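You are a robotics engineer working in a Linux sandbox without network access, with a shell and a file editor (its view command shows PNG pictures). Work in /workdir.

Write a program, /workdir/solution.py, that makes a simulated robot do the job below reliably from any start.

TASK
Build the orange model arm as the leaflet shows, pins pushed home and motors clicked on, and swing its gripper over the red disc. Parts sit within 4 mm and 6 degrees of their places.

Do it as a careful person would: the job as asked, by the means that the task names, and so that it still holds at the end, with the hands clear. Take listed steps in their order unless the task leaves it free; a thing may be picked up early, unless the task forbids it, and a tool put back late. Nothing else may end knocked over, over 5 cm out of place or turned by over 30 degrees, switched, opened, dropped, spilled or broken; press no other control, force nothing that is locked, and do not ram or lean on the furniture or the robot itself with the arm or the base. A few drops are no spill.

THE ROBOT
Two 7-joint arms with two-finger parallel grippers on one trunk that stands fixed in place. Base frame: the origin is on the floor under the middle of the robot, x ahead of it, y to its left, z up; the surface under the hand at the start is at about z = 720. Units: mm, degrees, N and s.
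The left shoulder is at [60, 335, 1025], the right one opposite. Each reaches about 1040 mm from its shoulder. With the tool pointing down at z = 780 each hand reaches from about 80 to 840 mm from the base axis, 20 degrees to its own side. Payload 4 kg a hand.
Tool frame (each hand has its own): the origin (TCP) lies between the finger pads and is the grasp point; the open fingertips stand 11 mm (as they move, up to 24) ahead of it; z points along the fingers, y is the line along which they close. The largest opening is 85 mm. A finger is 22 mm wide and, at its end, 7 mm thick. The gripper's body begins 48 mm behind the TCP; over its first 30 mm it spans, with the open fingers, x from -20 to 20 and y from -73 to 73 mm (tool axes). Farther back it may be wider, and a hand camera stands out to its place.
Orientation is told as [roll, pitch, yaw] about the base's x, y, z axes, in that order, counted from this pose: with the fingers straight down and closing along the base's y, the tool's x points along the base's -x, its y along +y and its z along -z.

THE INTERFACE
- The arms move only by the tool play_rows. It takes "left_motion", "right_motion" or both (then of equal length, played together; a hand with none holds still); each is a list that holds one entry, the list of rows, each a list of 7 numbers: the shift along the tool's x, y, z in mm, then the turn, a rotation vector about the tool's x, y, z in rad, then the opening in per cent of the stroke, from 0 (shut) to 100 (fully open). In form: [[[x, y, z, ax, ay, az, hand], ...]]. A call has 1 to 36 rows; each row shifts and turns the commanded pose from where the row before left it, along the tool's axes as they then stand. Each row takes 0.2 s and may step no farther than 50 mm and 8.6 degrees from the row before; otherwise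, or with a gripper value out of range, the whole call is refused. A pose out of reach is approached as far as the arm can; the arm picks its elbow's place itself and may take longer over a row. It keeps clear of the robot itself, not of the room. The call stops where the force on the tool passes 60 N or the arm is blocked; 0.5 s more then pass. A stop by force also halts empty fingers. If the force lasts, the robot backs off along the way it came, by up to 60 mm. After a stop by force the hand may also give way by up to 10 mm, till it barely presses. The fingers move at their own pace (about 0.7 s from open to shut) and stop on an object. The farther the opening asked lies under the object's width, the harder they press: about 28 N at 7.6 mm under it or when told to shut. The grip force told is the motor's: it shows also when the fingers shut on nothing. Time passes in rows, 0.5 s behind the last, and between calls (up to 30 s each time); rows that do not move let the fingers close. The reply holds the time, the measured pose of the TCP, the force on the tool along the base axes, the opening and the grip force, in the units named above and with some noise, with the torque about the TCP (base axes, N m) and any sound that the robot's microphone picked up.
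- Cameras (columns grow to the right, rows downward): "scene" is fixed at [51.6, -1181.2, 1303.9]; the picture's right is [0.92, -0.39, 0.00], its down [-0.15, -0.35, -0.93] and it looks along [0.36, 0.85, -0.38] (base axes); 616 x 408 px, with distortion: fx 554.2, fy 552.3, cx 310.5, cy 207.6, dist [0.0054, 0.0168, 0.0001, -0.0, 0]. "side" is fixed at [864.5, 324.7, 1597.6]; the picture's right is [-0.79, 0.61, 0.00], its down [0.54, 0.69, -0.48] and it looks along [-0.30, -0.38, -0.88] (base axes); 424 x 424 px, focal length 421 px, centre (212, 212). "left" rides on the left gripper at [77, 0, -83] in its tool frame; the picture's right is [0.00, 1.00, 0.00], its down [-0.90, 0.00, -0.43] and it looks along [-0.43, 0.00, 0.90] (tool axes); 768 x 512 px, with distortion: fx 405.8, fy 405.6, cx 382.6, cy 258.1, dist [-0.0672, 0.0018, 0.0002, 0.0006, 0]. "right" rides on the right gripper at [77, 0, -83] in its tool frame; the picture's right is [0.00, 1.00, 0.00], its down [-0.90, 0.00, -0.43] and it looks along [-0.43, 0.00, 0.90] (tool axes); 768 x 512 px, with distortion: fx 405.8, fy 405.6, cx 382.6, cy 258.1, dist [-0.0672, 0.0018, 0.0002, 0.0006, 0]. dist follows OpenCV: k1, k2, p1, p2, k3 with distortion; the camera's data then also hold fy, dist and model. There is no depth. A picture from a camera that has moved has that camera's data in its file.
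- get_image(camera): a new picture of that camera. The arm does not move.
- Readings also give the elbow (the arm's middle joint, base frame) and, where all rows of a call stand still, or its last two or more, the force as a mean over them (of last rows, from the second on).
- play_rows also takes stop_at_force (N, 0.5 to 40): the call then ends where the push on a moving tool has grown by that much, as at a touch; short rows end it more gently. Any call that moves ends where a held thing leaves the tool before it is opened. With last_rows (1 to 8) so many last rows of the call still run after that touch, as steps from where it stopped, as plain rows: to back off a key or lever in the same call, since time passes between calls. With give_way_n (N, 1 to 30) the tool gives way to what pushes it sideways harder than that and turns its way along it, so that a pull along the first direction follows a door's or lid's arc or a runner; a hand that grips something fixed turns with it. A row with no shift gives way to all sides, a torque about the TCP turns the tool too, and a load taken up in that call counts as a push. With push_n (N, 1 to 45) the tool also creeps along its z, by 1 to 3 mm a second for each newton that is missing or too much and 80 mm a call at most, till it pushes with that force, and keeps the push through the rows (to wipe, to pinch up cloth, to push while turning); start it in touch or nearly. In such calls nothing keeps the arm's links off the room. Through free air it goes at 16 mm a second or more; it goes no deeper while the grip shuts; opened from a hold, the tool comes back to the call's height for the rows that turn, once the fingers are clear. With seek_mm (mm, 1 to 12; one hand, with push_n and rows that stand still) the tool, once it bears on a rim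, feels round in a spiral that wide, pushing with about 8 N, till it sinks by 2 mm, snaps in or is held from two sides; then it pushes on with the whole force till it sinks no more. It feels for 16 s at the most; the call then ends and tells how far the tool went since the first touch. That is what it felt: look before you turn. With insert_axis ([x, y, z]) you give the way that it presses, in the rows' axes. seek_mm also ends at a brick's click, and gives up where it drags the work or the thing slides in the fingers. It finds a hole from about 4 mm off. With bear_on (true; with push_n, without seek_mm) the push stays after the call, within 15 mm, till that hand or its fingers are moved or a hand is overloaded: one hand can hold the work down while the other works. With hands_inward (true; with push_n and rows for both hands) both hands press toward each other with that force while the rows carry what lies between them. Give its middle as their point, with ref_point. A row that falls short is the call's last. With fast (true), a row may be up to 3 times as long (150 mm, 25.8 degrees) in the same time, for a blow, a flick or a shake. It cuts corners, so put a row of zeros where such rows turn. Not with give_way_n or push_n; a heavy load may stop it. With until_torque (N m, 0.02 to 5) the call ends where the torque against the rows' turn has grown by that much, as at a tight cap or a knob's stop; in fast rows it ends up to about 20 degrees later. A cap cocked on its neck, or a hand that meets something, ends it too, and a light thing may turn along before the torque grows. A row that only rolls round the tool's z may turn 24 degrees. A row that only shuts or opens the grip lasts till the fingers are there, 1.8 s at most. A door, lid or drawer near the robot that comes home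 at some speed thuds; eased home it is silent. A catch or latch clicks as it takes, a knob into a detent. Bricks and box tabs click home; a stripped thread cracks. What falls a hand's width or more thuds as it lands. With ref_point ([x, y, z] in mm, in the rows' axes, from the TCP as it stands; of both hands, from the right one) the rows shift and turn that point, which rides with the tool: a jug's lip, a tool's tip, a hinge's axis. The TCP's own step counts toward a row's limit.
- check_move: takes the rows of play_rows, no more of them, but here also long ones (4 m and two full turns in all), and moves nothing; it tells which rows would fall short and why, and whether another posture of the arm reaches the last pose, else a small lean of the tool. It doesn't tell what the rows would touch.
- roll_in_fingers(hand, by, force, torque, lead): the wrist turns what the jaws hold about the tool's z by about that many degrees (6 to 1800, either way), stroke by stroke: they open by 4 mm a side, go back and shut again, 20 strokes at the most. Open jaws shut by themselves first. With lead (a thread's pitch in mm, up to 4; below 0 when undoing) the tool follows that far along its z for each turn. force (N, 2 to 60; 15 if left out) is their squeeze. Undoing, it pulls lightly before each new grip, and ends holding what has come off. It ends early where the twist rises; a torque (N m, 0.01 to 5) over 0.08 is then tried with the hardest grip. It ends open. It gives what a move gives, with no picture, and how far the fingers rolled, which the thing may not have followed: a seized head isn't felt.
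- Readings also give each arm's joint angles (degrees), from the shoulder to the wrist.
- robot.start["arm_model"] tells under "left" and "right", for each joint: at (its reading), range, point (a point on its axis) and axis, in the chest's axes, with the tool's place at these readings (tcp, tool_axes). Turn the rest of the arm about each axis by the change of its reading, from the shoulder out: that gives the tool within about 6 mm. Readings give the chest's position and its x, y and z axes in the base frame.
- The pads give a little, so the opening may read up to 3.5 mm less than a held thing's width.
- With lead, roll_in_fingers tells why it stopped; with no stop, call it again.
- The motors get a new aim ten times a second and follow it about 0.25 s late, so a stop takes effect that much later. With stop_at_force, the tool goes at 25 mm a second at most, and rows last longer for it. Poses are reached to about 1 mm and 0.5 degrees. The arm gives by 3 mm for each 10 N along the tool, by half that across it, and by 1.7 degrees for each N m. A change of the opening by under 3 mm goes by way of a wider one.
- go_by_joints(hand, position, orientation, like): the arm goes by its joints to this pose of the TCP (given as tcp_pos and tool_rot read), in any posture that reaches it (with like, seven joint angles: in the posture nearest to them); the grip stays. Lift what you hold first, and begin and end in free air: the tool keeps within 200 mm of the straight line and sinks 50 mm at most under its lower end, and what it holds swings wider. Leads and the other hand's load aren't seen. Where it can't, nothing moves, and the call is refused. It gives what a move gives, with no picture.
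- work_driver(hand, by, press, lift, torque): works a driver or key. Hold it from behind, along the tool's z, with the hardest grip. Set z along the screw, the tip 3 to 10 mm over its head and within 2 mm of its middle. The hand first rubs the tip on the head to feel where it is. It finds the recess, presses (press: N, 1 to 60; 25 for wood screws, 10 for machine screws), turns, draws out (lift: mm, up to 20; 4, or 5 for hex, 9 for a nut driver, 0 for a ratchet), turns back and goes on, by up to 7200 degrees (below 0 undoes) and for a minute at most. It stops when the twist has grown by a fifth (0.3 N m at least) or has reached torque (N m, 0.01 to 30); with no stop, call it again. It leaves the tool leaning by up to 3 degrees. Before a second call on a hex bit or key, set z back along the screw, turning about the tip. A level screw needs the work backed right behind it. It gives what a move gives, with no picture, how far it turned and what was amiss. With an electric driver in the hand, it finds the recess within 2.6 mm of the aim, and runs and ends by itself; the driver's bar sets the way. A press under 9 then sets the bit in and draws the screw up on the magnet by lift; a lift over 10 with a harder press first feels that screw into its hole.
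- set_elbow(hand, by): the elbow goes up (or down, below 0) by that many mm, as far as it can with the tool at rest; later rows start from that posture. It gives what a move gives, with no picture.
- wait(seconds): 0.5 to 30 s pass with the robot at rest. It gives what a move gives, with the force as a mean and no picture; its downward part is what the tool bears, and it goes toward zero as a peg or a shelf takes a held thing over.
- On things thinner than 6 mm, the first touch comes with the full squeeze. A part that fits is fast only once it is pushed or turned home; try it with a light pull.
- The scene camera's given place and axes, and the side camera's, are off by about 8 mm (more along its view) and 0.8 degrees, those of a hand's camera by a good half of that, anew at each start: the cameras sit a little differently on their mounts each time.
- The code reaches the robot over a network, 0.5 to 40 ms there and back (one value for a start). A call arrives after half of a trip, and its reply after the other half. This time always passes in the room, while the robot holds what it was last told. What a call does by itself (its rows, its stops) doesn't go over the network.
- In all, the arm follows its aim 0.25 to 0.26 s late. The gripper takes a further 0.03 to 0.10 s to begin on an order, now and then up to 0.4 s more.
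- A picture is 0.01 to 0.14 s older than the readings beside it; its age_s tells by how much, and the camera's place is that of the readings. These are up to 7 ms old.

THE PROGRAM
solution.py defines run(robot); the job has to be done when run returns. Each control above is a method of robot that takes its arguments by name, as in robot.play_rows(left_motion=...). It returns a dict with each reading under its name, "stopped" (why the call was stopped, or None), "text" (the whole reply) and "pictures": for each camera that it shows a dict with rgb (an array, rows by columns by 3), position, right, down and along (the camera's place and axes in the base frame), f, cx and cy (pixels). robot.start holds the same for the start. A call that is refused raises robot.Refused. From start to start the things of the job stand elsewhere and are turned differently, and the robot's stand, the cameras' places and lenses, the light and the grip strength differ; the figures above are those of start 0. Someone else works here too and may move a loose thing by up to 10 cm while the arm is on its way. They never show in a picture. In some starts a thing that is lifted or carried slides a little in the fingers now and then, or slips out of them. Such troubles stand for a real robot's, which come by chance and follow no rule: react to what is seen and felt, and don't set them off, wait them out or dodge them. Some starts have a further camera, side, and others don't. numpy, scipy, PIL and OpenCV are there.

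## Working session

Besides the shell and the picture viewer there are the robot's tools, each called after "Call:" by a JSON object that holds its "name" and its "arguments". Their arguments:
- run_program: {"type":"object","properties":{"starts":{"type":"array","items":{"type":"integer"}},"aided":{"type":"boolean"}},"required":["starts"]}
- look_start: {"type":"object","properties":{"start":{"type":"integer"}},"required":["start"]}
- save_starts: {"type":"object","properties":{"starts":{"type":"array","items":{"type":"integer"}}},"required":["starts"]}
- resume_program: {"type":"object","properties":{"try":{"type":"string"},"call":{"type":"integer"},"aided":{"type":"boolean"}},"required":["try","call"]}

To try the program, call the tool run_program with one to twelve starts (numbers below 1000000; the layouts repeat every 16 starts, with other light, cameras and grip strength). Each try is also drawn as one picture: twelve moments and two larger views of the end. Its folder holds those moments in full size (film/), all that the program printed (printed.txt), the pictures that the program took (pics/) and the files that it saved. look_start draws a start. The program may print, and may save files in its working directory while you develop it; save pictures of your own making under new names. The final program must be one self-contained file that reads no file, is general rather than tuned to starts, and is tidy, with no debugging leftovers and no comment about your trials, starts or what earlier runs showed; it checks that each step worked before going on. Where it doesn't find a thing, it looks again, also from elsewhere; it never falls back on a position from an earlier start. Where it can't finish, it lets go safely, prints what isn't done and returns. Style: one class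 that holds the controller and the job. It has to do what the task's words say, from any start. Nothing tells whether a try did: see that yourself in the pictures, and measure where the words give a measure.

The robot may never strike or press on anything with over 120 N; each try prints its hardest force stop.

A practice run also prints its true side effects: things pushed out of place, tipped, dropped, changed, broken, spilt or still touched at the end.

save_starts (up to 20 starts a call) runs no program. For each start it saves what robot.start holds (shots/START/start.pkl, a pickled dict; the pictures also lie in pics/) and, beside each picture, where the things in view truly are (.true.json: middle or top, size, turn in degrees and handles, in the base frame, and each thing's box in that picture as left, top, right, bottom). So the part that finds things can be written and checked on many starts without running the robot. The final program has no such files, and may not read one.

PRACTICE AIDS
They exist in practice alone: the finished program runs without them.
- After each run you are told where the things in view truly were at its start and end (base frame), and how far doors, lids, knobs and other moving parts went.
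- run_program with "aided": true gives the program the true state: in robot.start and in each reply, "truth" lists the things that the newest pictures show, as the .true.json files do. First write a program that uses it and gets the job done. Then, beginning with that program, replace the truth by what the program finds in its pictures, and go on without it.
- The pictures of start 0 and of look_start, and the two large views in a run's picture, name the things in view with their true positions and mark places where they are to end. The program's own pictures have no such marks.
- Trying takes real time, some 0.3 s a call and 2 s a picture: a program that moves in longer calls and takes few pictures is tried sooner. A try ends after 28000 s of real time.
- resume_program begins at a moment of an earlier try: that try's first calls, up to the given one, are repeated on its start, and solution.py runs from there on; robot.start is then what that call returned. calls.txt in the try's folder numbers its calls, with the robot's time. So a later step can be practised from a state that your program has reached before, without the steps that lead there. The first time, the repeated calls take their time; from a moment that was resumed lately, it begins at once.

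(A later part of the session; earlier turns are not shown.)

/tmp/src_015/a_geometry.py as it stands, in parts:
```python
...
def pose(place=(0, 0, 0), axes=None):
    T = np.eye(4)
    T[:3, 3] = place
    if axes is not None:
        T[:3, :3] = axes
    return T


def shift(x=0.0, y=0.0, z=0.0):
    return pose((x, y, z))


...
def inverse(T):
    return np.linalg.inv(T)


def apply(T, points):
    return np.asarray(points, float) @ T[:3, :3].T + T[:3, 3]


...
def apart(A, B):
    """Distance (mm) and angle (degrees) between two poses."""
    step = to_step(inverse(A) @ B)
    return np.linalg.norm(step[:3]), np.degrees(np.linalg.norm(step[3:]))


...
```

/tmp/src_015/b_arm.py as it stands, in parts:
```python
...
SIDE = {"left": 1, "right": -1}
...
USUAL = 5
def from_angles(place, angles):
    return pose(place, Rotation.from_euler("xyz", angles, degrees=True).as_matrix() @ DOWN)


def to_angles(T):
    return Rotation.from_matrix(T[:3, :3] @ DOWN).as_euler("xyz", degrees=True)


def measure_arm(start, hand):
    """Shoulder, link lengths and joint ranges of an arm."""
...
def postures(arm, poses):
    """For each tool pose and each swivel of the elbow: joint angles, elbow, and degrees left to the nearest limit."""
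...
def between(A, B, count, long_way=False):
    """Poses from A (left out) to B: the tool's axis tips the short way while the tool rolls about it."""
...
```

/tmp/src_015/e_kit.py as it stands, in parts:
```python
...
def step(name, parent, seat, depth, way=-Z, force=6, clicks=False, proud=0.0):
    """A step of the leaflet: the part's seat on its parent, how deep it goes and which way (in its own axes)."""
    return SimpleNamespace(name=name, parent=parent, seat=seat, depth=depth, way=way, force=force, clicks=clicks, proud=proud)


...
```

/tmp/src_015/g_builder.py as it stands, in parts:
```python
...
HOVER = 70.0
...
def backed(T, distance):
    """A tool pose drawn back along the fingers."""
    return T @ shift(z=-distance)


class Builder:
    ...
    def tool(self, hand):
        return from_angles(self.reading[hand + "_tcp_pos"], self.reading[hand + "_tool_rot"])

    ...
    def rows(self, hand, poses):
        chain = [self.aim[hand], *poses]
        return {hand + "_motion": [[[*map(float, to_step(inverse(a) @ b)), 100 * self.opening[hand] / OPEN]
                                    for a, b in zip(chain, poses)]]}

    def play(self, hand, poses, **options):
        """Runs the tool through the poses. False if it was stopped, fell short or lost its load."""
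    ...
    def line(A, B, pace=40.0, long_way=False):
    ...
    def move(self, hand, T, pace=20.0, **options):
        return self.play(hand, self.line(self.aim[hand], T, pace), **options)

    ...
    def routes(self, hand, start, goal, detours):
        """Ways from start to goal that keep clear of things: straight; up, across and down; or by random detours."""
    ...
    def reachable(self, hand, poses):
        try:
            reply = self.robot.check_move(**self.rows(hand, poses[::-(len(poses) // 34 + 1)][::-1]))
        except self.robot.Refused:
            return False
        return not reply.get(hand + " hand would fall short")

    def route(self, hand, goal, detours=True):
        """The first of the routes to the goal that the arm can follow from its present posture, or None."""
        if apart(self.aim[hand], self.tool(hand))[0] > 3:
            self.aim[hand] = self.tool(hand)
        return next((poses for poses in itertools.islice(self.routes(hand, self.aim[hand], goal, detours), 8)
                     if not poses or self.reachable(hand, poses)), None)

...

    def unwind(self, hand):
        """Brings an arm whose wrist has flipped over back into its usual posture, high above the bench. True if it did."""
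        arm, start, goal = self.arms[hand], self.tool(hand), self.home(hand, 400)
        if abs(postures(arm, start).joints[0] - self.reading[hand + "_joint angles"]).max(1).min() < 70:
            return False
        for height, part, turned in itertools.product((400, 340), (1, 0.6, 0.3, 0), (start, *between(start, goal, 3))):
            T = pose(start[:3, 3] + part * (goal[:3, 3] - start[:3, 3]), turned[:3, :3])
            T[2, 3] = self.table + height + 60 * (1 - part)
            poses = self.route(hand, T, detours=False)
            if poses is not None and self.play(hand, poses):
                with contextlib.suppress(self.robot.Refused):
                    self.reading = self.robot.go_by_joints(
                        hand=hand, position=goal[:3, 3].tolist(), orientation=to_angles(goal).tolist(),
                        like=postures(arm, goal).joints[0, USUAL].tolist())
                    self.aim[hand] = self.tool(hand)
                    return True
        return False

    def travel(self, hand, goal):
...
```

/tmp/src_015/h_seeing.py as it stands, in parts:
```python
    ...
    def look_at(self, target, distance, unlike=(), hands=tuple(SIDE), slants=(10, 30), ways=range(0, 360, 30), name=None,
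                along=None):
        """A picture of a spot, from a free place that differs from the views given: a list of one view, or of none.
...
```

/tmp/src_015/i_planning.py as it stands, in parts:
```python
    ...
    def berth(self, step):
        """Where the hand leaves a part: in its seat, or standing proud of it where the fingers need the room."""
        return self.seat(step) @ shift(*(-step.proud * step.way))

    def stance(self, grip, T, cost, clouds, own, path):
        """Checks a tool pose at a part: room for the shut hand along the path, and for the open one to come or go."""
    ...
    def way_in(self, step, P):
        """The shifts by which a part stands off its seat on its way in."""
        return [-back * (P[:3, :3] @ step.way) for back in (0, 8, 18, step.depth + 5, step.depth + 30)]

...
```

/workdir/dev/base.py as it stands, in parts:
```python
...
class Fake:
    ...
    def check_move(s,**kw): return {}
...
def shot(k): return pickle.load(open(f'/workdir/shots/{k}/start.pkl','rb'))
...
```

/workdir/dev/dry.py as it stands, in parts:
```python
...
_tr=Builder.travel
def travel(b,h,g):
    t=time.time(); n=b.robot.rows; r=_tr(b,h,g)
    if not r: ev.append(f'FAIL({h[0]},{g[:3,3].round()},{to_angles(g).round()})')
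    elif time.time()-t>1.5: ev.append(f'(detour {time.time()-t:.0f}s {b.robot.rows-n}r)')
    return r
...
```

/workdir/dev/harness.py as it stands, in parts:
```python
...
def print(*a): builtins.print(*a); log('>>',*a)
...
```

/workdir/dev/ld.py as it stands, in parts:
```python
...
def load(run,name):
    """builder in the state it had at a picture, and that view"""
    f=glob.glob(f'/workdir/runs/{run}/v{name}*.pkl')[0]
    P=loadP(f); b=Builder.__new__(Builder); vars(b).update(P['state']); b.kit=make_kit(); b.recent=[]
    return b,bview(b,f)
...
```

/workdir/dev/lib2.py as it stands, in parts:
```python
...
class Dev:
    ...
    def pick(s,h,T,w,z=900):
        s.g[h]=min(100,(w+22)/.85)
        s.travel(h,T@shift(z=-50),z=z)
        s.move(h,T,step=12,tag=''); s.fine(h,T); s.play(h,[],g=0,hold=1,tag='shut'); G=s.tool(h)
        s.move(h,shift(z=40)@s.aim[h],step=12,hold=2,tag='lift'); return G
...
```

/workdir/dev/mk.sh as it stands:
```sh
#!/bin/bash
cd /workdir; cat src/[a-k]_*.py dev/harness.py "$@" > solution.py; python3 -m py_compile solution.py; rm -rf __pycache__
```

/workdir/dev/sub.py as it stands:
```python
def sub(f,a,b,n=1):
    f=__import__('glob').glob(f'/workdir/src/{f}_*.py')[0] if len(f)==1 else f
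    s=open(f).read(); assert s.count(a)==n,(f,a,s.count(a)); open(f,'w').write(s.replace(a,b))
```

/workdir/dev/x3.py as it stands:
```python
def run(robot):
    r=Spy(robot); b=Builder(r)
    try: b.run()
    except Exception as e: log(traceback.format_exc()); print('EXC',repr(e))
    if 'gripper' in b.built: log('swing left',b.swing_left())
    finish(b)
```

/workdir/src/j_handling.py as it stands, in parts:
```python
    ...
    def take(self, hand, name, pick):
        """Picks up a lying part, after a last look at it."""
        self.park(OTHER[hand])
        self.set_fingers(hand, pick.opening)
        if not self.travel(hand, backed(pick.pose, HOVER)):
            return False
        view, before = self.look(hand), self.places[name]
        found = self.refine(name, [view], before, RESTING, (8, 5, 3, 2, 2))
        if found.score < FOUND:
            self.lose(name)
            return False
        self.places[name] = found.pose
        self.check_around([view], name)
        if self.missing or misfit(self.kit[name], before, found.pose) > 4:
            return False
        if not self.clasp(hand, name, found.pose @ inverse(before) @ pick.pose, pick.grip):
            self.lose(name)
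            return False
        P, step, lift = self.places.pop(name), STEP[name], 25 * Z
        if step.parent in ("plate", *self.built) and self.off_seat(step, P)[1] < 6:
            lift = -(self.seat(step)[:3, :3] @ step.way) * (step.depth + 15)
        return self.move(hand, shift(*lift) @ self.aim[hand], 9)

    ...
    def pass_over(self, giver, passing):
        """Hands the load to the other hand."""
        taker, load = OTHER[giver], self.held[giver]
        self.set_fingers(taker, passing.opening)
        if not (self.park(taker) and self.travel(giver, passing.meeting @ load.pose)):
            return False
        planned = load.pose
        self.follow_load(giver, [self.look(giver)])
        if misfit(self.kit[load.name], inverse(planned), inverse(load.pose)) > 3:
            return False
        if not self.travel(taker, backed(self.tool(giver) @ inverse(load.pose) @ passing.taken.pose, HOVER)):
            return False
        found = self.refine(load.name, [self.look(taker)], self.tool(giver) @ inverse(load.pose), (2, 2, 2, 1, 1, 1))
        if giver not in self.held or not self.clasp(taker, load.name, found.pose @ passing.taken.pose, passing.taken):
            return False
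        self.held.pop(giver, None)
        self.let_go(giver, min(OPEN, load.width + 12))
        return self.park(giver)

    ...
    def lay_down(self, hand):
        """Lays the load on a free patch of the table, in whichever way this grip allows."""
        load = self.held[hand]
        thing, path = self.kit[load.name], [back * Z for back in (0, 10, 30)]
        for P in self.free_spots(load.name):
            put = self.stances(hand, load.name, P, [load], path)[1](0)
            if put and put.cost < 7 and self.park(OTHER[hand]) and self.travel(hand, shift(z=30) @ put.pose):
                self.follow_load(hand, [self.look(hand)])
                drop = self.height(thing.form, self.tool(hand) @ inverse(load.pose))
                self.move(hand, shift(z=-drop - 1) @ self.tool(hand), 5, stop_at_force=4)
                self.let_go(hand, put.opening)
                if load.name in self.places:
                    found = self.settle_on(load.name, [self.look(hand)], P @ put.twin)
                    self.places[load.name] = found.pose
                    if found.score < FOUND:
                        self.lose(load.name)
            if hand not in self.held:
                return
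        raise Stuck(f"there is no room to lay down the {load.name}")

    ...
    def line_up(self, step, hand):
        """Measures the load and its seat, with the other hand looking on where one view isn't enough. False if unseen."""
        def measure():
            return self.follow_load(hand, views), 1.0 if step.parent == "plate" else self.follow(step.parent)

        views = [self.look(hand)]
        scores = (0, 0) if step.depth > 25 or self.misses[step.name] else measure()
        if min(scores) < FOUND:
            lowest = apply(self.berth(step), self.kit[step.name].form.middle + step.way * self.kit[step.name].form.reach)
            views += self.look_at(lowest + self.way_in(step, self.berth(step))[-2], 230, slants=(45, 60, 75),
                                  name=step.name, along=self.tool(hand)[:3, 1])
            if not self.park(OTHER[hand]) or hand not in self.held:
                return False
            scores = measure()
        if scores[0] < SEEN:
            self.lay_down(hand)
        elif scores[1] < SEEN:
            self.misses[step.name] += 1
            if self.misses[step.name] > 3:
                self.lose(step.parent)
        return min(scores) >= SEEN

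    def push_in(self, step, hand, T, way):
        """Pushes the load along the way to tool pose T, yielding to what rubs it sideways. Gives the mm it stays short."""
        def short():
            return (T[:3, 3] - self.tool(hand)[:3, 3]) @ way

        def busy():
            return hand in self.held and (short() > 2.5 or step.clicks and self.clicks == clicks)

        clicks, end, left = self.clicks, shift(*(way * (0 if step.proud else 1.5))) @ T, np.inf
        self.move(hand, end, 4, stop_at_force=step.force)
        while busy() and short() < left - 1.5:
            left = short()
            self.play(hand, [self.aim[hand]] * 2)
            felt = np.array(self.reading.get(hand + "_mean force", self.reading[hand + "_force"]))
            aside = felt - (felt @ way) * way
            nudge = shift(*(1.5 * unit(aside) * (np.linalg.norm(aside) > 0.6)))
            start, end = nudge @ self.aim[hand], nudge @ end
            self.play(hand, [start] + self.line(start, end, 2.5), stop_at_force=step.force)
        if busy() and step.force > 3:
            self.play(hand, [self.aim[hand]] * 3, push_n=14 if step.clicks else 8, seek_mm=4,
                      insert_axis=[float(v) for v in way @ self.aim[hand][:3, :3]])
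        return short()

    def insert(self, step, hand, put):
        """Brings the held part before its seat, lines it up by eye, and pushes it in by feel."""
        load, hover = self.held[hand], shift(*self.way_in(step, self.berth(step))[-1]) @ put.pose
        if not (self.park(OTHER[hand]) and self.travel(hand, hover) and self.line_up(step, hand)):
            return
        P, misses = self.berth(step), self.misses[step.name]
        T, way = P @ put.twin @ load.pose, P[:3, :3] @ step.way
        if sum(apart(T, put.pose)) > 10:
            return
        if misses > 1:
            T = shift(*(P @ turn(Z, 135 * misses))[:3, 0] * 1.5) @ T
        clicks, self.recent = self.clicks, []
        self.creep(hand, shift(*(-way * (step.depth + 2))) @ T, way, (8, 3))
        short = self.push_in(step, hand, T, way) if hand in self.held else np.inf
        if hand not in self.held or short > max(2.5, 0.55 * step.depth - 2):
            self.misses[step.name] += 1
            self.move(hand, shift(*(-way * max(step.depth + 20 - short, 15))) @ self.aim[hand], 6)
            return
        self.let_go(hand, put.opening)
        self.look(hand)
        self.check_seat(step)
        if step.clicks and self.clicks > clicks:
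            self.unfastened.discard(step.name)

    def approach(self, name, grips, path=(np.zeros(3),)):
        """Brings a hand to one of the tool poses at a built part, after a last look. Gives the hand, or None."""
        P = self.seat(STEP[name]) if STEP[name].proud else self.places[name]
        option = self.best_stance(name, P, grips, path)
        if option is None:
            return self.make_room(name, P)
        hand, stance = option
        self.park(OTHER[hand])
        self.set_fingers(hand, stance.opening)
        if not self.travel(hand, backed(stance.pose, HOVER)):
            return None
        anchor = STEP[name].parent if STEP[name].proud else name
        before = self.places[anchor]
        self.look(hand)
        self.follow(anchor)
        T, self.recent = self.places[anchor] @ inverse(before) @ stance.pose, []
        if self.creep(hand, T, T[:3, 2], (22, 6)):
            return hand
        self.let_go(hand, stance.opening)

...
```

```bash
cd /workdir && python3 dev/lg.py 015_start12 426 470 -m | cut -c1-170 | sed -n '4,30p'; python3 dev/lg.py 015_start15 400 470 -m | cut -c1-170 | grep -A12 "push_in( gripper"; python3 - <<'E'
exec(open('/workdir/dev/base.py').read())
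arm=measure_arm(shot(0),'left')
for p in ((370,450,1010),(430,500,1010),(430,500,1070),(430,500,1120),(450,540,1120),(400,560,1100)):
    print(p,postures(arm,from_angles(p,(0,0,70))).joints[0,[3,4,5]].round())
E
```

```text
    refine forearm 0.79 1.01 <[631.8 21.4 884.5] [0.4 -1.3 -112.9]> d [-0. -0. 0.] [-0. 0.1 0. ]
  =line_up True cpu 0.9
  #429 658s/2.6 l 3 {f6} [573.6,-111.2,1017.7] [0.3,31.2,66.8] F [0.1,-0.3,-1.0] w 26.0 27.6
  #430 659s/1.6 l 1 {f6} [574.8,-110.1,1012.8] [0.5,30.7,67.4] F [0.1,0.2,0.5] w 26.0 27.6
  #431 660s/1.1 l 1 {f6} [575.0,-110.1,1008.9] [0.6,30.7,66.9] F [0.0,-0.3,-0.7] w 26.0 27.7
  #432 660s/0.9 l 1 {f6} [575.6,-110.1,1010.7] [0.3,31.2,66.8] F [0.7,-0.6,-0.3] w 26.0 28.5
  push_in( gripper left <[575.1 -111.6 945. ] [179.5 -31. -112.9]> [-0. -0. -1.] ) @432
   #433 664s/7.5 l 17 {f3} [575.9,-111.3,945.2] [0.3,31.2,66.8] F [0.0,-0.2,-0.3] w 26.0 28.2
  =push_in 0.25 cpu 0.0
  #434 665s/1.5 l 2 [576.2,-111.1,945.3] [0.4,31.2,67.2] F [-0.08,-0.01,0.09] w 46.0 0.0
  #435 666s/0.9 l 3 [582.6,-98.1,966.9] [0.4,31.2,67.3] F [-0.1,0.1,0.7] w 46.0 0.0
  #436 667s/1.3 l 3 [591.5,-77.5,1004.6] [0.4,31.3,67.2] F [0.4,0.4,-0.2] w 46.0 0.0
  check_seat( gripper ) @437
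    refine forearm 0.67 0.33 <[630.9 19.8 884.4] [0.5 -1.2 -112.8]> d [1.8 -0.2 -0.1] [0.1 0. 0.1]
   refine gripper 0.85 1.00 <[570.4 -125.1 850.3] [0.5 -2. -113. ]> d [0.6 -0. -0.6] [-0. -0.7 -0.2]
swing( ) @437
 approach( forearm [{pose=<[155. 0. 31.6] [180. 0. 180.]> width=36 cost=0.00 spares=[20 13 7] square=<[155. 0. 31.6] [180. 0. 180.]>} {pose=<[155. 0. 31.6] [180. 0. 0.]> 
  #439 673s/5.0 l 21 [370.7,447.4,1008.3] [-0.1,0.1,70.2] F [0.5,0.9,0.1] w 46.0 0.1
  #440 674s/2.0 r 2 [367.7,-450.0,1009.6] [0.2,0.0,-70.1] F [-0.04,0.06,0.05] w 56.4 0.0
  #442 677s/3.1 r 12 [571.4,-122.2,990.1] [0.7,-1.3,-112.7] F [0.0,-0.4,0.4] w 56.4 0.0
   refine forearm 0.73 0.42 <[630.9 19.6 884.9] [0.5 -0.7 -112.8]> d [0.2 0.1 0.4] [0. 0.6 -0. ]
  #444 680s/2.3 r 5 {f6} [571.6,-121.5,939.7] [0.1,-0.5,-112.7] F [0.5,0.9,0.2] w 56.4 0.0
  #445 681s/1.5 r 2 {f6} [569.0,-122.1,924.6] [0.6,-0.8,-113.0] F [0.4,0.6,0.0] w 56.4 0.1
  #446 682s/0.8 r 1 {f6} [570.8,-123.0,917.7] [0.6,-0.8,-113.0] F [1.0,-0.7,0.8] w 56.4 0.0
 =approach right cpu 0.7
 #447 683s/1.2 r 2 [570.7,-122.9,917.7] [0.6,-0.8,-112.5] F [-0.12,0.28,0.29] w 35.1 0.1
 #448 687s/15.4 r 15 {f8} [627.1,-133.5,918.6] [0.6,-0.7,-89.9] F [0.1,-0.1,1.2] w 35.1 0.2
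  push_in( gripper right <[516.6 -169.8 945.2] [179.1 0.6 65.5]> [0. -0. -1.] ) @431
   #432 711s/5.8 r 17 {f3} [516.7,-171.4,979.6] [1.1,-0.6,-114.3] F [0.0,-0.5,1.7] w 26.2 28.7 stopped in row 10 (right hand): the force on the tool changed by as much as
   #433 712s/2.4 r 2 [516.7,-171.1,979.7] [1.1,-0.6,-114.3] F [-0.48,-0.81,1.21] w 26.2 29.0
   #434 713s/4.2 r 16 {f3} [515.7,-172.1,977.9] [1.1,-0.6,-114.3] F [-1.0,-0.7,1.7] w 26.2 28.7 stopped in row 4 (right hand): the force on the tool changed by as much as
   #435 714s/2.5 r 2 [515.7,-172.0,977.9] [1.1,-0.6,-114.3] F [-0.37,-1.33,1.93] w 26.2 28.4
   #436 716s/3.8 r 15 {f3} [514.4,-173.4,975.6] [1.3,-0.7,-114.3] F [-0.4,-1.9,1.9] w 26.2 29.3 stopped in row 5 (right hand): the force on the tool changed by as much as
   #437 716s/2.2 r 2 [514.7,-172.9,975.6] [1.3,-0.8,-114.4] F [-0.63,-1.29,2.93] w 26.2 29.3
   #438 718s/2.8 r 14 {f3} [514.6,-174.9,974.3] [0.9,-0.8,-114.4] F [-1.2,-0.7,1.9] w 26.2 29.4 stopped in row 4 (right hand): the force on the tool changed by as much as
  =push_in 29.04 cpu 0.1
  #439 719s/2.6 r 2 [514.6,-174.5,973.3] [0.9,-0.8,-114.4] F [0.09,-0.07,0.56] w 45.9 0.0
  #440 720s/1.1 r 3 [514.1,-172.5,998.0] [0.9,-0.8,-114.4] F [0.0,-0.1,-0.3] w 45.9 0.0
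  #441 722s/2.0 r 3 [513.7,-173.2,1043.5] [0.9,-0.7,-114.3] F [0.8,0.1,0.5] w 45.9 0.0
  check_seat( gripper ) @442
(370, 450, 1010) [[-20.   6.  -0. 108.   0.  67. 130.]
 [-68.   9. -55. 108.   8.  67. 120.]
 [-82.  15. -75. 108.  16.  69. 111.]]
(430, 500, 1010) [[-24.  15.   0.  95.  -0.  69. 134.]
 [-46.  17. -29.  95.   9.  70. 125.]
 [-61.  21. -51.  95.  17.  72. 116.]]
(430, 500, 1070) [[-24.  13.  -0.  87.   0.  80. 134.]
 [-47.  15. -31.  87.   8.  80. 126.]
 [-63.  19. -54.  87.  15.  82. 118.]]
(430, 500, 1120) [[-24.  12.   0.  79.  -0.  89. 134.]
 [-47.  14. -31.  79.   7.  89. 127.]
 [-62.  18. -53.  79.  14.  91. 120.]]
(450, 540, 1120) [[-28.  17.   0.  72.  -0.  91. 138.]
 [-44.  18. -24.  72.   7.  91. 131.]
 [-56.  21. -44.  72.  15.  92. 124.]]
(400, 560, 1100) [[-33.  13.  -0.  82.   0.  85. 143.]
 [-56.  14. -30.  82.   7.  86. 136.]
 [-71.  18. -53.  82.  14.  87. 129.]]
```

```bash
cd /workdir && grep -n "slipped" runs/015_start13/log.txt; python3 dev/lg.py 015_start13 160 260 | cut -c1-200 | head -60
```

```text
354:>> The lower arm slipped out of the fingers.
  refine disc 0.96 1.00 <[418.7 -377.6 721. ] [0. -0. -7.1]> d [0.8 0.5 -0. ] [0. -0. -1.4]
 insert( disc right {<[626.3 -134.6 828.1] [179.7 0.5 -105.2]> opening=78 cost=0.88} ) @166
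  line_up( disc right ) @168
    refine disc 0.85 0.98 <[627.2 -134.9 838.2] [0.6 1.3 75.1]> d [-0. 0.1 -1.9] [0. 1.9 -0. ]
    refine cradle 0.65 0.59 <[626. -134.5 790.7] [0. 0.6 -90.3]> d [0.3 -0.2 -0. ] [0.1 0.1 -0.1]
  =line_up True cpu 0.2
  push_in( disc right <[625.8 -135.8 829.9] [179.9 2.5 -105.3]> [0. 0. -1.] ) @174
  =push_in 0.15 cpu 0.0
  check_seat( disc ) @179
    refine cradle 0.03 0.05 <[625.9 -134.7 790.6] [-0. 0.6 -90.4]> d [0.1 -0.1 -0. ] [-0. -0. -0.1]
   refine disc 0.85 1.00 <[626.7 -135.1 802.3] [-0.4 -1.9 -90.2]> d [0.5 0.8 -1.4] [-0.4 -2.5 0.1]
assemble( lower arm ) @179
 plan( lower arm <[626.2 12.9 848.1] [0.1 -0. -114.3]> ) = {hand=left pick= {<[548.8 177.2 753.4] [179.1 0.2 -160.5]> opening=40.40 cost=3.06} taken={pose=<[3.4 0. -35.7] 
 take( left lower arm {<[548.8 177.2 753.4] [179.1 0.2 -160.5]> opening=40.40 cost=3.06} ) @179
  refine lower arm 0.82 1.00 <[599.8 188.4 739.4] [89.8 -0.9 109.6]> d [0.3 -0. -0.2] [0. 0.1 0. ]
 pass_over( left {hand=left pick={grip={name=lower arm pose=<[-7. 14. 52.] [90. -90. 0.]> width=20.40 cost=0.00 spares=[20 13 7] square=<[-7. 14. 52.] [90. -90. 0.]>} cost
  #193 314s/6.7 l 36 [522.3,154.3,848.5] [2.5,17.8,124.3] F [0.2,0.8,-0.3] w 0.0 19.6 heard: thud stopped in row 20 (left hand): the held thing left the tool; the commanded pose is now the measured on
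>> The lower arm slipped out of the fingers.
 =pass_over False cpu 0.2
assemble( lower arm ) @194
 find( lower arm ) @194
  look_at( [521.9 153.9 721. ] 380 [] ) @194
  =look_at [v198l] cpu 0.4
  refine lower arm 0.23 0.70 <[625.2 14.3 846.9] [-1.1 1. -114.3]> d [-0.9 -1.5 -1.2] [-1.1 0.9 0. ]
  refine lower arm 0.12 0.61 <[626.5 11.2 852.8] [-0.2 -0.3 -114.5]> d [1.4 0.9 -1.3] [-0.3 -0.3 -0.1]
  refine lower arm 0.17 0.55 <[626.8 12.3 860.8] [1.5 -0.3 -113.9]> d [0.3 0.8 0.7] [1.5 -0.3 0.4]
  refine lower arm 0.14 0.54 <[626.1 13.2 866.9] [0.1 0. -114.2]> d [-0.2 -0.2 0.8] [0. 0. 0.2]
  refine lower arm 0.10 0.46 <[625.2 11.9 871.9] [-0.5 -0.8 -113.7]> d [1.3 -0.5 -0.2] [-0.6 -0.8 0.7]
  refine lower arm 0.12 0.44 <[625.1 12.2 877.7] [-1.1 -1. -114.6]> d [1. -0.7 -0.4] [-1.2 -1. -0.3]
  recognise( lower arm [v198l] ) = {pose=<[533.2 170.4 738.5] [-180. 76.7 -135.6]> score=0.85 share=1.00} cpu 2.4
  look_at( [533.2 170.4 738.5] 270 [v198l] ) @198
  =look_at [v201l] cpu 0.6
  recognise( lower arm [v198l v201l] ) = {pose=<[532.5 171. 738.5] [180. 76.7 -136.1]> score=0.69 share=1.41} cpu 9.0
 =find None cpu 13.5
assemble( lower arm ) @201
 plan( lower arm <[626.2 12.9 848.1] [0.1 -0. -114.3]> ) = {hand=right pick= {<[527.6 166.2 749.6] [180. 31.7 -136.1]> opening=47.60 cost=1.56} cost=3.22} cpu 0.4
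 take( right lower arm {<[527.6 166.2 749.6] [180. 31.7 -136.1]> opening=47.60 cost=1.56} ) @201
  refine lower arm 0.67 1.00 <[532.3 170.1 738.5] [180. 76.7 -136.2]> d [0.2 -0.5 -0.7] [0.1 0. 0. ]
  refine conduit 0.86 1.00 <[606.5 83.2 721. ] [0. -0. 5.]> d [-1.1 -0.7 -0. ] [0. -0. 0.]
 insert( lower arm right {<[622.4 4.5 857.3] [179.9 -45. 65.7]> opening=47.60 cost=1.65} ) @212
  line_up( lower arm right ) @214
   look_at( [626.2 12.9 815.6] 230 ) @215
   =look_at [v218l] cpu 0.3
    refine lower arm 0.78 1.12 <[627.3 13.3 903.7] [-179.8 -0.5 66.1]> d [0.9 0.2 0.2] [0.1 0.2 -0. ]
    refine turret 0.81 1.45 <[625.3 10.1 754.4] [0. 0.3 -114.5]> d [-0.1 0.2 -0.1] [-0.1 0.3 -0.2]
  =line_up True cpu 1.2
  push_in( lower arm right <[621.9 3.3 857.4] [179.8 -45.1 65.6]> [0. 0. -1.] ) @225
  =push_in 0.29 cpu 0.0
  check_seat( lower arm ) @230
    refine turret 0.87 0.69 <[625.3 10.3 754.5] [-0.1 0. -114.1]> d [-0.1 -0.1 0.1] [-0.1 -0.3 0.4]
   refine lower arm 0.75 0.98 <[626.4 12.9 848.9] [-0.3 0.7 -114.3]> d [0.1 -0.2 0.8] [-0.2 0.6 -0.1]
assemble( shoulder pin ) @230
 plan( shoulder pin <[602.7 16. 797.5] [-90.1 0. -114.1]> ) = {hand=left pick= {<[690.3 215.4 750.1] [178.9 -37.9 1.2]> opening=42 cost=4.03} cost=8.23} cpu 13.3
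 take( left shoulder pin {<[690.3 215.4 750.1] [178.9 -37.9 1.2]> opening=42 cost=4.03} ) @230
  refine shoulder pin 0.88 1.00 <[708.2 215.6 737. ] [-67.1 -0.9 -89.7]> d [-0.2 -0.3 -0.7] [-0. 0.3 -0.1]
 insert( shoulder pin left {<[595.5 29.7 814.3] [149.2 -12.9 -16.5]> opening=42 cost=3.70} ) @243
  line_up( shoulder pin left ) @245
    refine shoulder pin 0.84 0.85 <[551.5 39.3 795.5] [87. -60.1 68.4]> d [-1.3 0.2 -0.7] [-0.7 1. -0. ]
    refine turret 0.86 0.93 <[625.1 11. 753.9] [-0.5 0.2 -114.2]> d [-0.6 -0.5 -0.6] [-0.4 0.2 -0.1]
  =line_up True cpu 0.4
```

```bash
cd /workdir && cat > /tmp/e3.py <<'E'
exec(open('/workdir/dev/sub.py').read())
s=open('/workdir/src/g_builder.py').read()
a=s.index('    def route(self')
s=s[:a]+'''    def route(self, hand, goal, beyond=(), detours=False):
        """The first of the routes to the goal that the arm can follow, on to the poses beyond; or None."""
        if apart(self.aim[hand], self.tool(hand))[0] > 3:
            self.aim[hand] = self.tool(hand)
        return next((poses for poses in itertools.islice(self.routes(hand, self.aim[hand], goal, detours), 8 if detours else 3)
                     if self.reachable(hand, poses + [goal, *beyond])), None)

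    def home(self, hand):
        return from_angles((440, 520 * SIDE[hand], self.table + 390), (0, 0, 70 * SIDE[hand]))

    def unwind(self, hand):
        """Brings an arm whose wrist or shoulder has flipped over back into its usual posture, high above the bench."""
        arm, start, goal = self.arms[hand], self.tool(hand), self.home(hand)
        if abs(postures(arm, start).joints[0] - self.reading[hand + "_joint angles"]).max(1).min() < 70:
            return
        for height, part, turned in itertools.product((390, 330), (1, 0.6, 0.3, 0), (*between(start, goal, 3)[::-1], start)):
            T = pose(start[:3, 3] + part * (goal[:3, 3] - start[:3, 3]), turned[:3, :3])
            T[2, 3] = self.table + height + 70 * (1 - part)
            poses = self.route(hand, T)
            if poses is not None and self.play(hand, poses):
                with contextlib.suppress(self.robot.Refused):
                    if abs(postures(arm, T).joints[0] - self.reading[hand + "_joint angles"]).max(1).min() >= 70:
                        self.reading = self.robot.go_by_joints(
                            hand=hand, position=goal[:3, 3].tolist(), orientation=to_angles(goal).tolist(),
                            like=postures(arm, goal).joints[0, USUAL].tolist())
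                        self.aim[hand] = self.tool(hand)
                    return

    def travel(self, hand, goal, *beyond):
        """Takes the hand through free air to the goal. False if it doesn't get there or loses its load."""
        loaded, poses = hand in self.held, self.route(hand, goal, beyond)
        if poses is None:
            self.unwind(hand)
            poses = self.route(hand, goal, beyond, detours=True)
        if poses is None:
            self.shunned.append((hand, goal))
            return False
        return self.play(hand, poses) and apart(self.tool(hand), goal)[0] < 8 and loaded == (hand in self.held)

    def park(self, hand):
        """Takes a hand out of the other's way."""
        if apart(self.tool(hand), self.home(hand))[0] > 30 and self.travel(hand, self.home(hand)):
            self.unwind(hand)
        return apart(self.tool(hand), self.home(hand))[0] <= 30
'''
s=s.replace('''    def unwind(self, hand):
        """Brings an arm whose wrist or shoulder has flipped over back into its usual posture, high above the bench."""
        arm, start, goal = self.arms[hand], self.tool(hand), self.home(hand)
        if abs(postures(arm, start).joints[0] - self.reading[hand + "_joint angles"]).max(1).min() < 70:
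            return
        for height, part, turned in itertools.product((390, 330), (1, 0.6, 0.3, 0), (*between(start, goal, 3)[::-1], start)):
            T = pose(start[:3, 3] + part * (goal[:3, 3] - start[:3, 3]), turned[:3, :3])
            T[2, 3] = self.table + height + 70 * (1 - part)
            poses = self.route(hand, T)
            if poses is not None and self.play(hand, poses):
                with contextlib.suppress(self.robot.Refused):
                    if abs(postures(arm, T).joints[0] - self.reading[hand + "_joint angles"]).max(1).min() >= 70:
                        self.reading = self.robot.go_by_joints(
                            hand=hand, position=goal[:3, 3].tolist(), orientation=to_angles(goal).tolist(),
                            like=postures(arm, goal).joints[0, USUAL].tolist())
                        self.aim[hand] = self.tool(hand)
                    return
''','''    def flipped(self, hand):
        """Whether an arm's wrist or shoulder has flipped over, so that its joints end elsewhere than usual."""
        usual = postures(self.arms[hand], self.tool(hand)).joints[0]
        return abs(usual - self.reading[hand + "_joint angles"]).max(1).min() > 70

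    def unwind(self, hand):
        """Brings a flipped arm back into its usual posture, high above the bench and as far aside as it gets."""
        start, goal = self.tool(hand), self.home(hand)
        for height, part, turned in itertools.product((390, 330), (1, 0.6, 0.3, 0), (*between(start, goal, 3)[::-1], start)):
            if not self.flipped(hand):
                return
            T = pose(start[:3, 3] + part * (goal[:3, 3] - start[:3, 3]), turned[:3, :3])
            T[2, 3] = self.table + height + 70 * (1 - part)
            poses = self.route(hand, T)
            if poses is not None and self.play(hand, poses) and self.flipped(hand):
                with contextlib.suppress(self.robot.Refused):
                    self.reading = self.robot.go_by_joints(
                        hand=hand, position=goal[:3, 3].tolist(), orientation=to_angles(goal).tolist(),
                        like=postures(self.arms[hand], goal).joints[0, USUAL].tolist())
                    self.aim[hand] = self.tool(hand)
''')
s=s.replace('''            reply = self.robot.check_move(**self.rows(hand, poses[::-(len(poses) // 34 + 1)][::-1]))''','''            reply = self.robot.check_move(**self.rows(hand, poses[:-2][::-(len(poses) // 34 + 1)][::-1] + poses[-2:]))''')
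open('/workdir/src/g_builder.py','w').write(s)
sub('j','self.travel(hand, backed(pick.pose, HOVER))','self.travel(hand, backed(pick.pose, HOVER), pick.pose)')
sub('j','''        if not self.travel(taker, backed(self.tool(giver) @ inverse(load.pose) @ passing.taken.pose, HOVER)):
''','''        T = self.tool(giver) @ inverse(load.pose) @ passing.taken.pose
        if not self.travel(taker, backed(T, HOVER), backed(T, 10)):
''')
sub('j','self.travel(hand, shift(z=30) @ put.pose)','self.travel(hand, shift(z=30) @ put.pose, put.pose)')
sub('j','self.travel(hand, hover) and','self.travel(hand, hover, put.pose) and')
sub('j','self.travel(hand, backed(stance.pose, HOVER))','self.travel(hand, backed(stance.pose, HOVER), stance.pose)')
sub('j','''            lowest = apply(self.berth(step), self.kit[step.name].form.middle + step.way * self.kit[step.name].form.reach)
            views += self.look_at(lowest + self.way_in(step, self.berth(step))[-2], 230, slants=(45, 60, 75),
                                  name=step.name, along=self.tool(hand)[:3, 1])
''','''            tip = step.way * ((self.kit[step.name].form.points @ step.way).max() - step.depth - 10)
            views += self.look_at(apply(self.berth(step), tip), 230, slants=(45, 60, 75), name=step.name,
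                                  along=self.tool(hand)[:3, 1])
''')
sub('j','''            start, end = nudge @ self.aim[hand], nudge @ end
            self.play(hand, [start] + self.line(start, end, 2.5), stop_at_force=step.force)
''','''            end = nudge @ end
            self.move(hand, nudge @ shift(*(-3 * way)) @ self.aim[hand])
            self.move(hand, end, 2.5, stop_at_force=step.force)
''')
E
python3 /tmp/e3.py; python3 dev/dry.py 3 & python3 dev/dry.py 8; wait
```

```text
layout 3 [575. 110.] calls 2 sim 4 cpu 1: Traceback (most recent call last):
  File "/workdir/dev/dry.py", line 48, in <module> | try: b.build(); b.swing(); ev.append(f'left {b.swing_left():.1f}') | ~~~~~~~^^
  File "/tmp/all.py", line 1949, in build | self.assemble(step) | ~~~~~~~~~~~~~^^^^^^
  File "/tmp/all.py", line 1937, in assemble | ready = self.bring(step.name, P, path)
  File "/tmp/all.py", line 1647, in bring | if not self.take(plan.hand, name, plan.pick): | ~~~~~~~~~^^^^^^^^^^^^^^^^^^^^^^^^^^^^
  File "/workdir/dev/dry.py", line 27, in w | r=g(b,*a,**k); s=f(b,a,r)
  File "/tmp/all.py", line 1585, in take | if not self.travel(hand, backed(pick.pose, HOVER), pick.pose): | ~~~~~~~~~~~^^^^^^^^^^^^^^^^^^^^^^^^^^^^^^^^^^^^^^^^^^^
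TypeError: travel() takes 3 positional arguments but 4 were given
layout 8 [575. -40.] calls 2 sim 4 cpu 2: Traceback (most recent call last):
  File "/workdir/dev/dry.py", line 48, in <module> | try: b.build(); b.swing(); ev.append(f'left {b.swing_left():.1f}') | ~~~~~~~^^
  File "/tmp/all.py", line 1949, in build | self.assemble(step) | ~~~~~~~~~~~~~^^^^^^
  File "/tmp/all.py", line 1937, in assemble | ready = self.bring(step.name, P, path)
  File "/tmp/all.py", line 1647, in bring | if not self.take(plan.hand, name, plan.pick): | ~~~~~~~~~^^^^^^^^^^^^^^^^^^^^^^^^^^^^
  File "/workdir/dev/dry.py", line 27, in w | r=g(b,*a,**k); s=f(b,a,r)
  File "/tmp/all.py", line 1585, in take | if not self.travel(hand, backed(pick.pose, HOVER), pick.pose): | ~~~~~~~~~~~^^^^^^^^^^^^^^^^^^^^^^^^^^^^^^^^^^^^^^^^^^^
TypeError: travel() takes 3 positional arguments but 4 were given
```

```bash
cd /workdir && sed -i 's/^def travel(b,h,g):/def travel(b,h,g,*e):/; s/r=_tr(b,h,g)/r=_tr(b,h,g,*e)/' dev/dry.py; python3 dev/dry.py 3 & python3 dev/dry.py 8; wait; bash dev/mk.sh dev/x3.py && rm -rf /tmp/src_016 && cp -r src /tmp/src_016
```

```text
layout 8 [575. -40.] calls 259 sim 496 cpu 44:  | lower arm l1/0.8 passTrue eye l75/164 -> r15/0.3 | shoulder pin l40/4.4 -> l33/3.7 +shoulder pin r45 | forearm r0/0.0 eye l60/150 -> r0/0.2 | elbow pin l25/3.8 -> l0/2.4 +elbow pin l45 | gripper r0/0.0 eye l60/30 -> r0/0.0 +forearm r0 left -0.6
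layout 3 [575. 110.] calls 278 sim 572 cpu 46:  | lower arm l1/0.6 passTrue eye l60/45 -> r15/0.9 | gripper l0/0.0 laid | shoulder pin l40/4.4 -> l21/3.4 +shoulder pin r45 | forearm l15/0.4 eye r75/151 -> l15/0.6 | elbow pin l25/3.6 -> l0/1.8 +elbow pin l45 | gripper l0/0.0 eye r60/30 -> l0/0.6 +forearm r15 left -0.6
```

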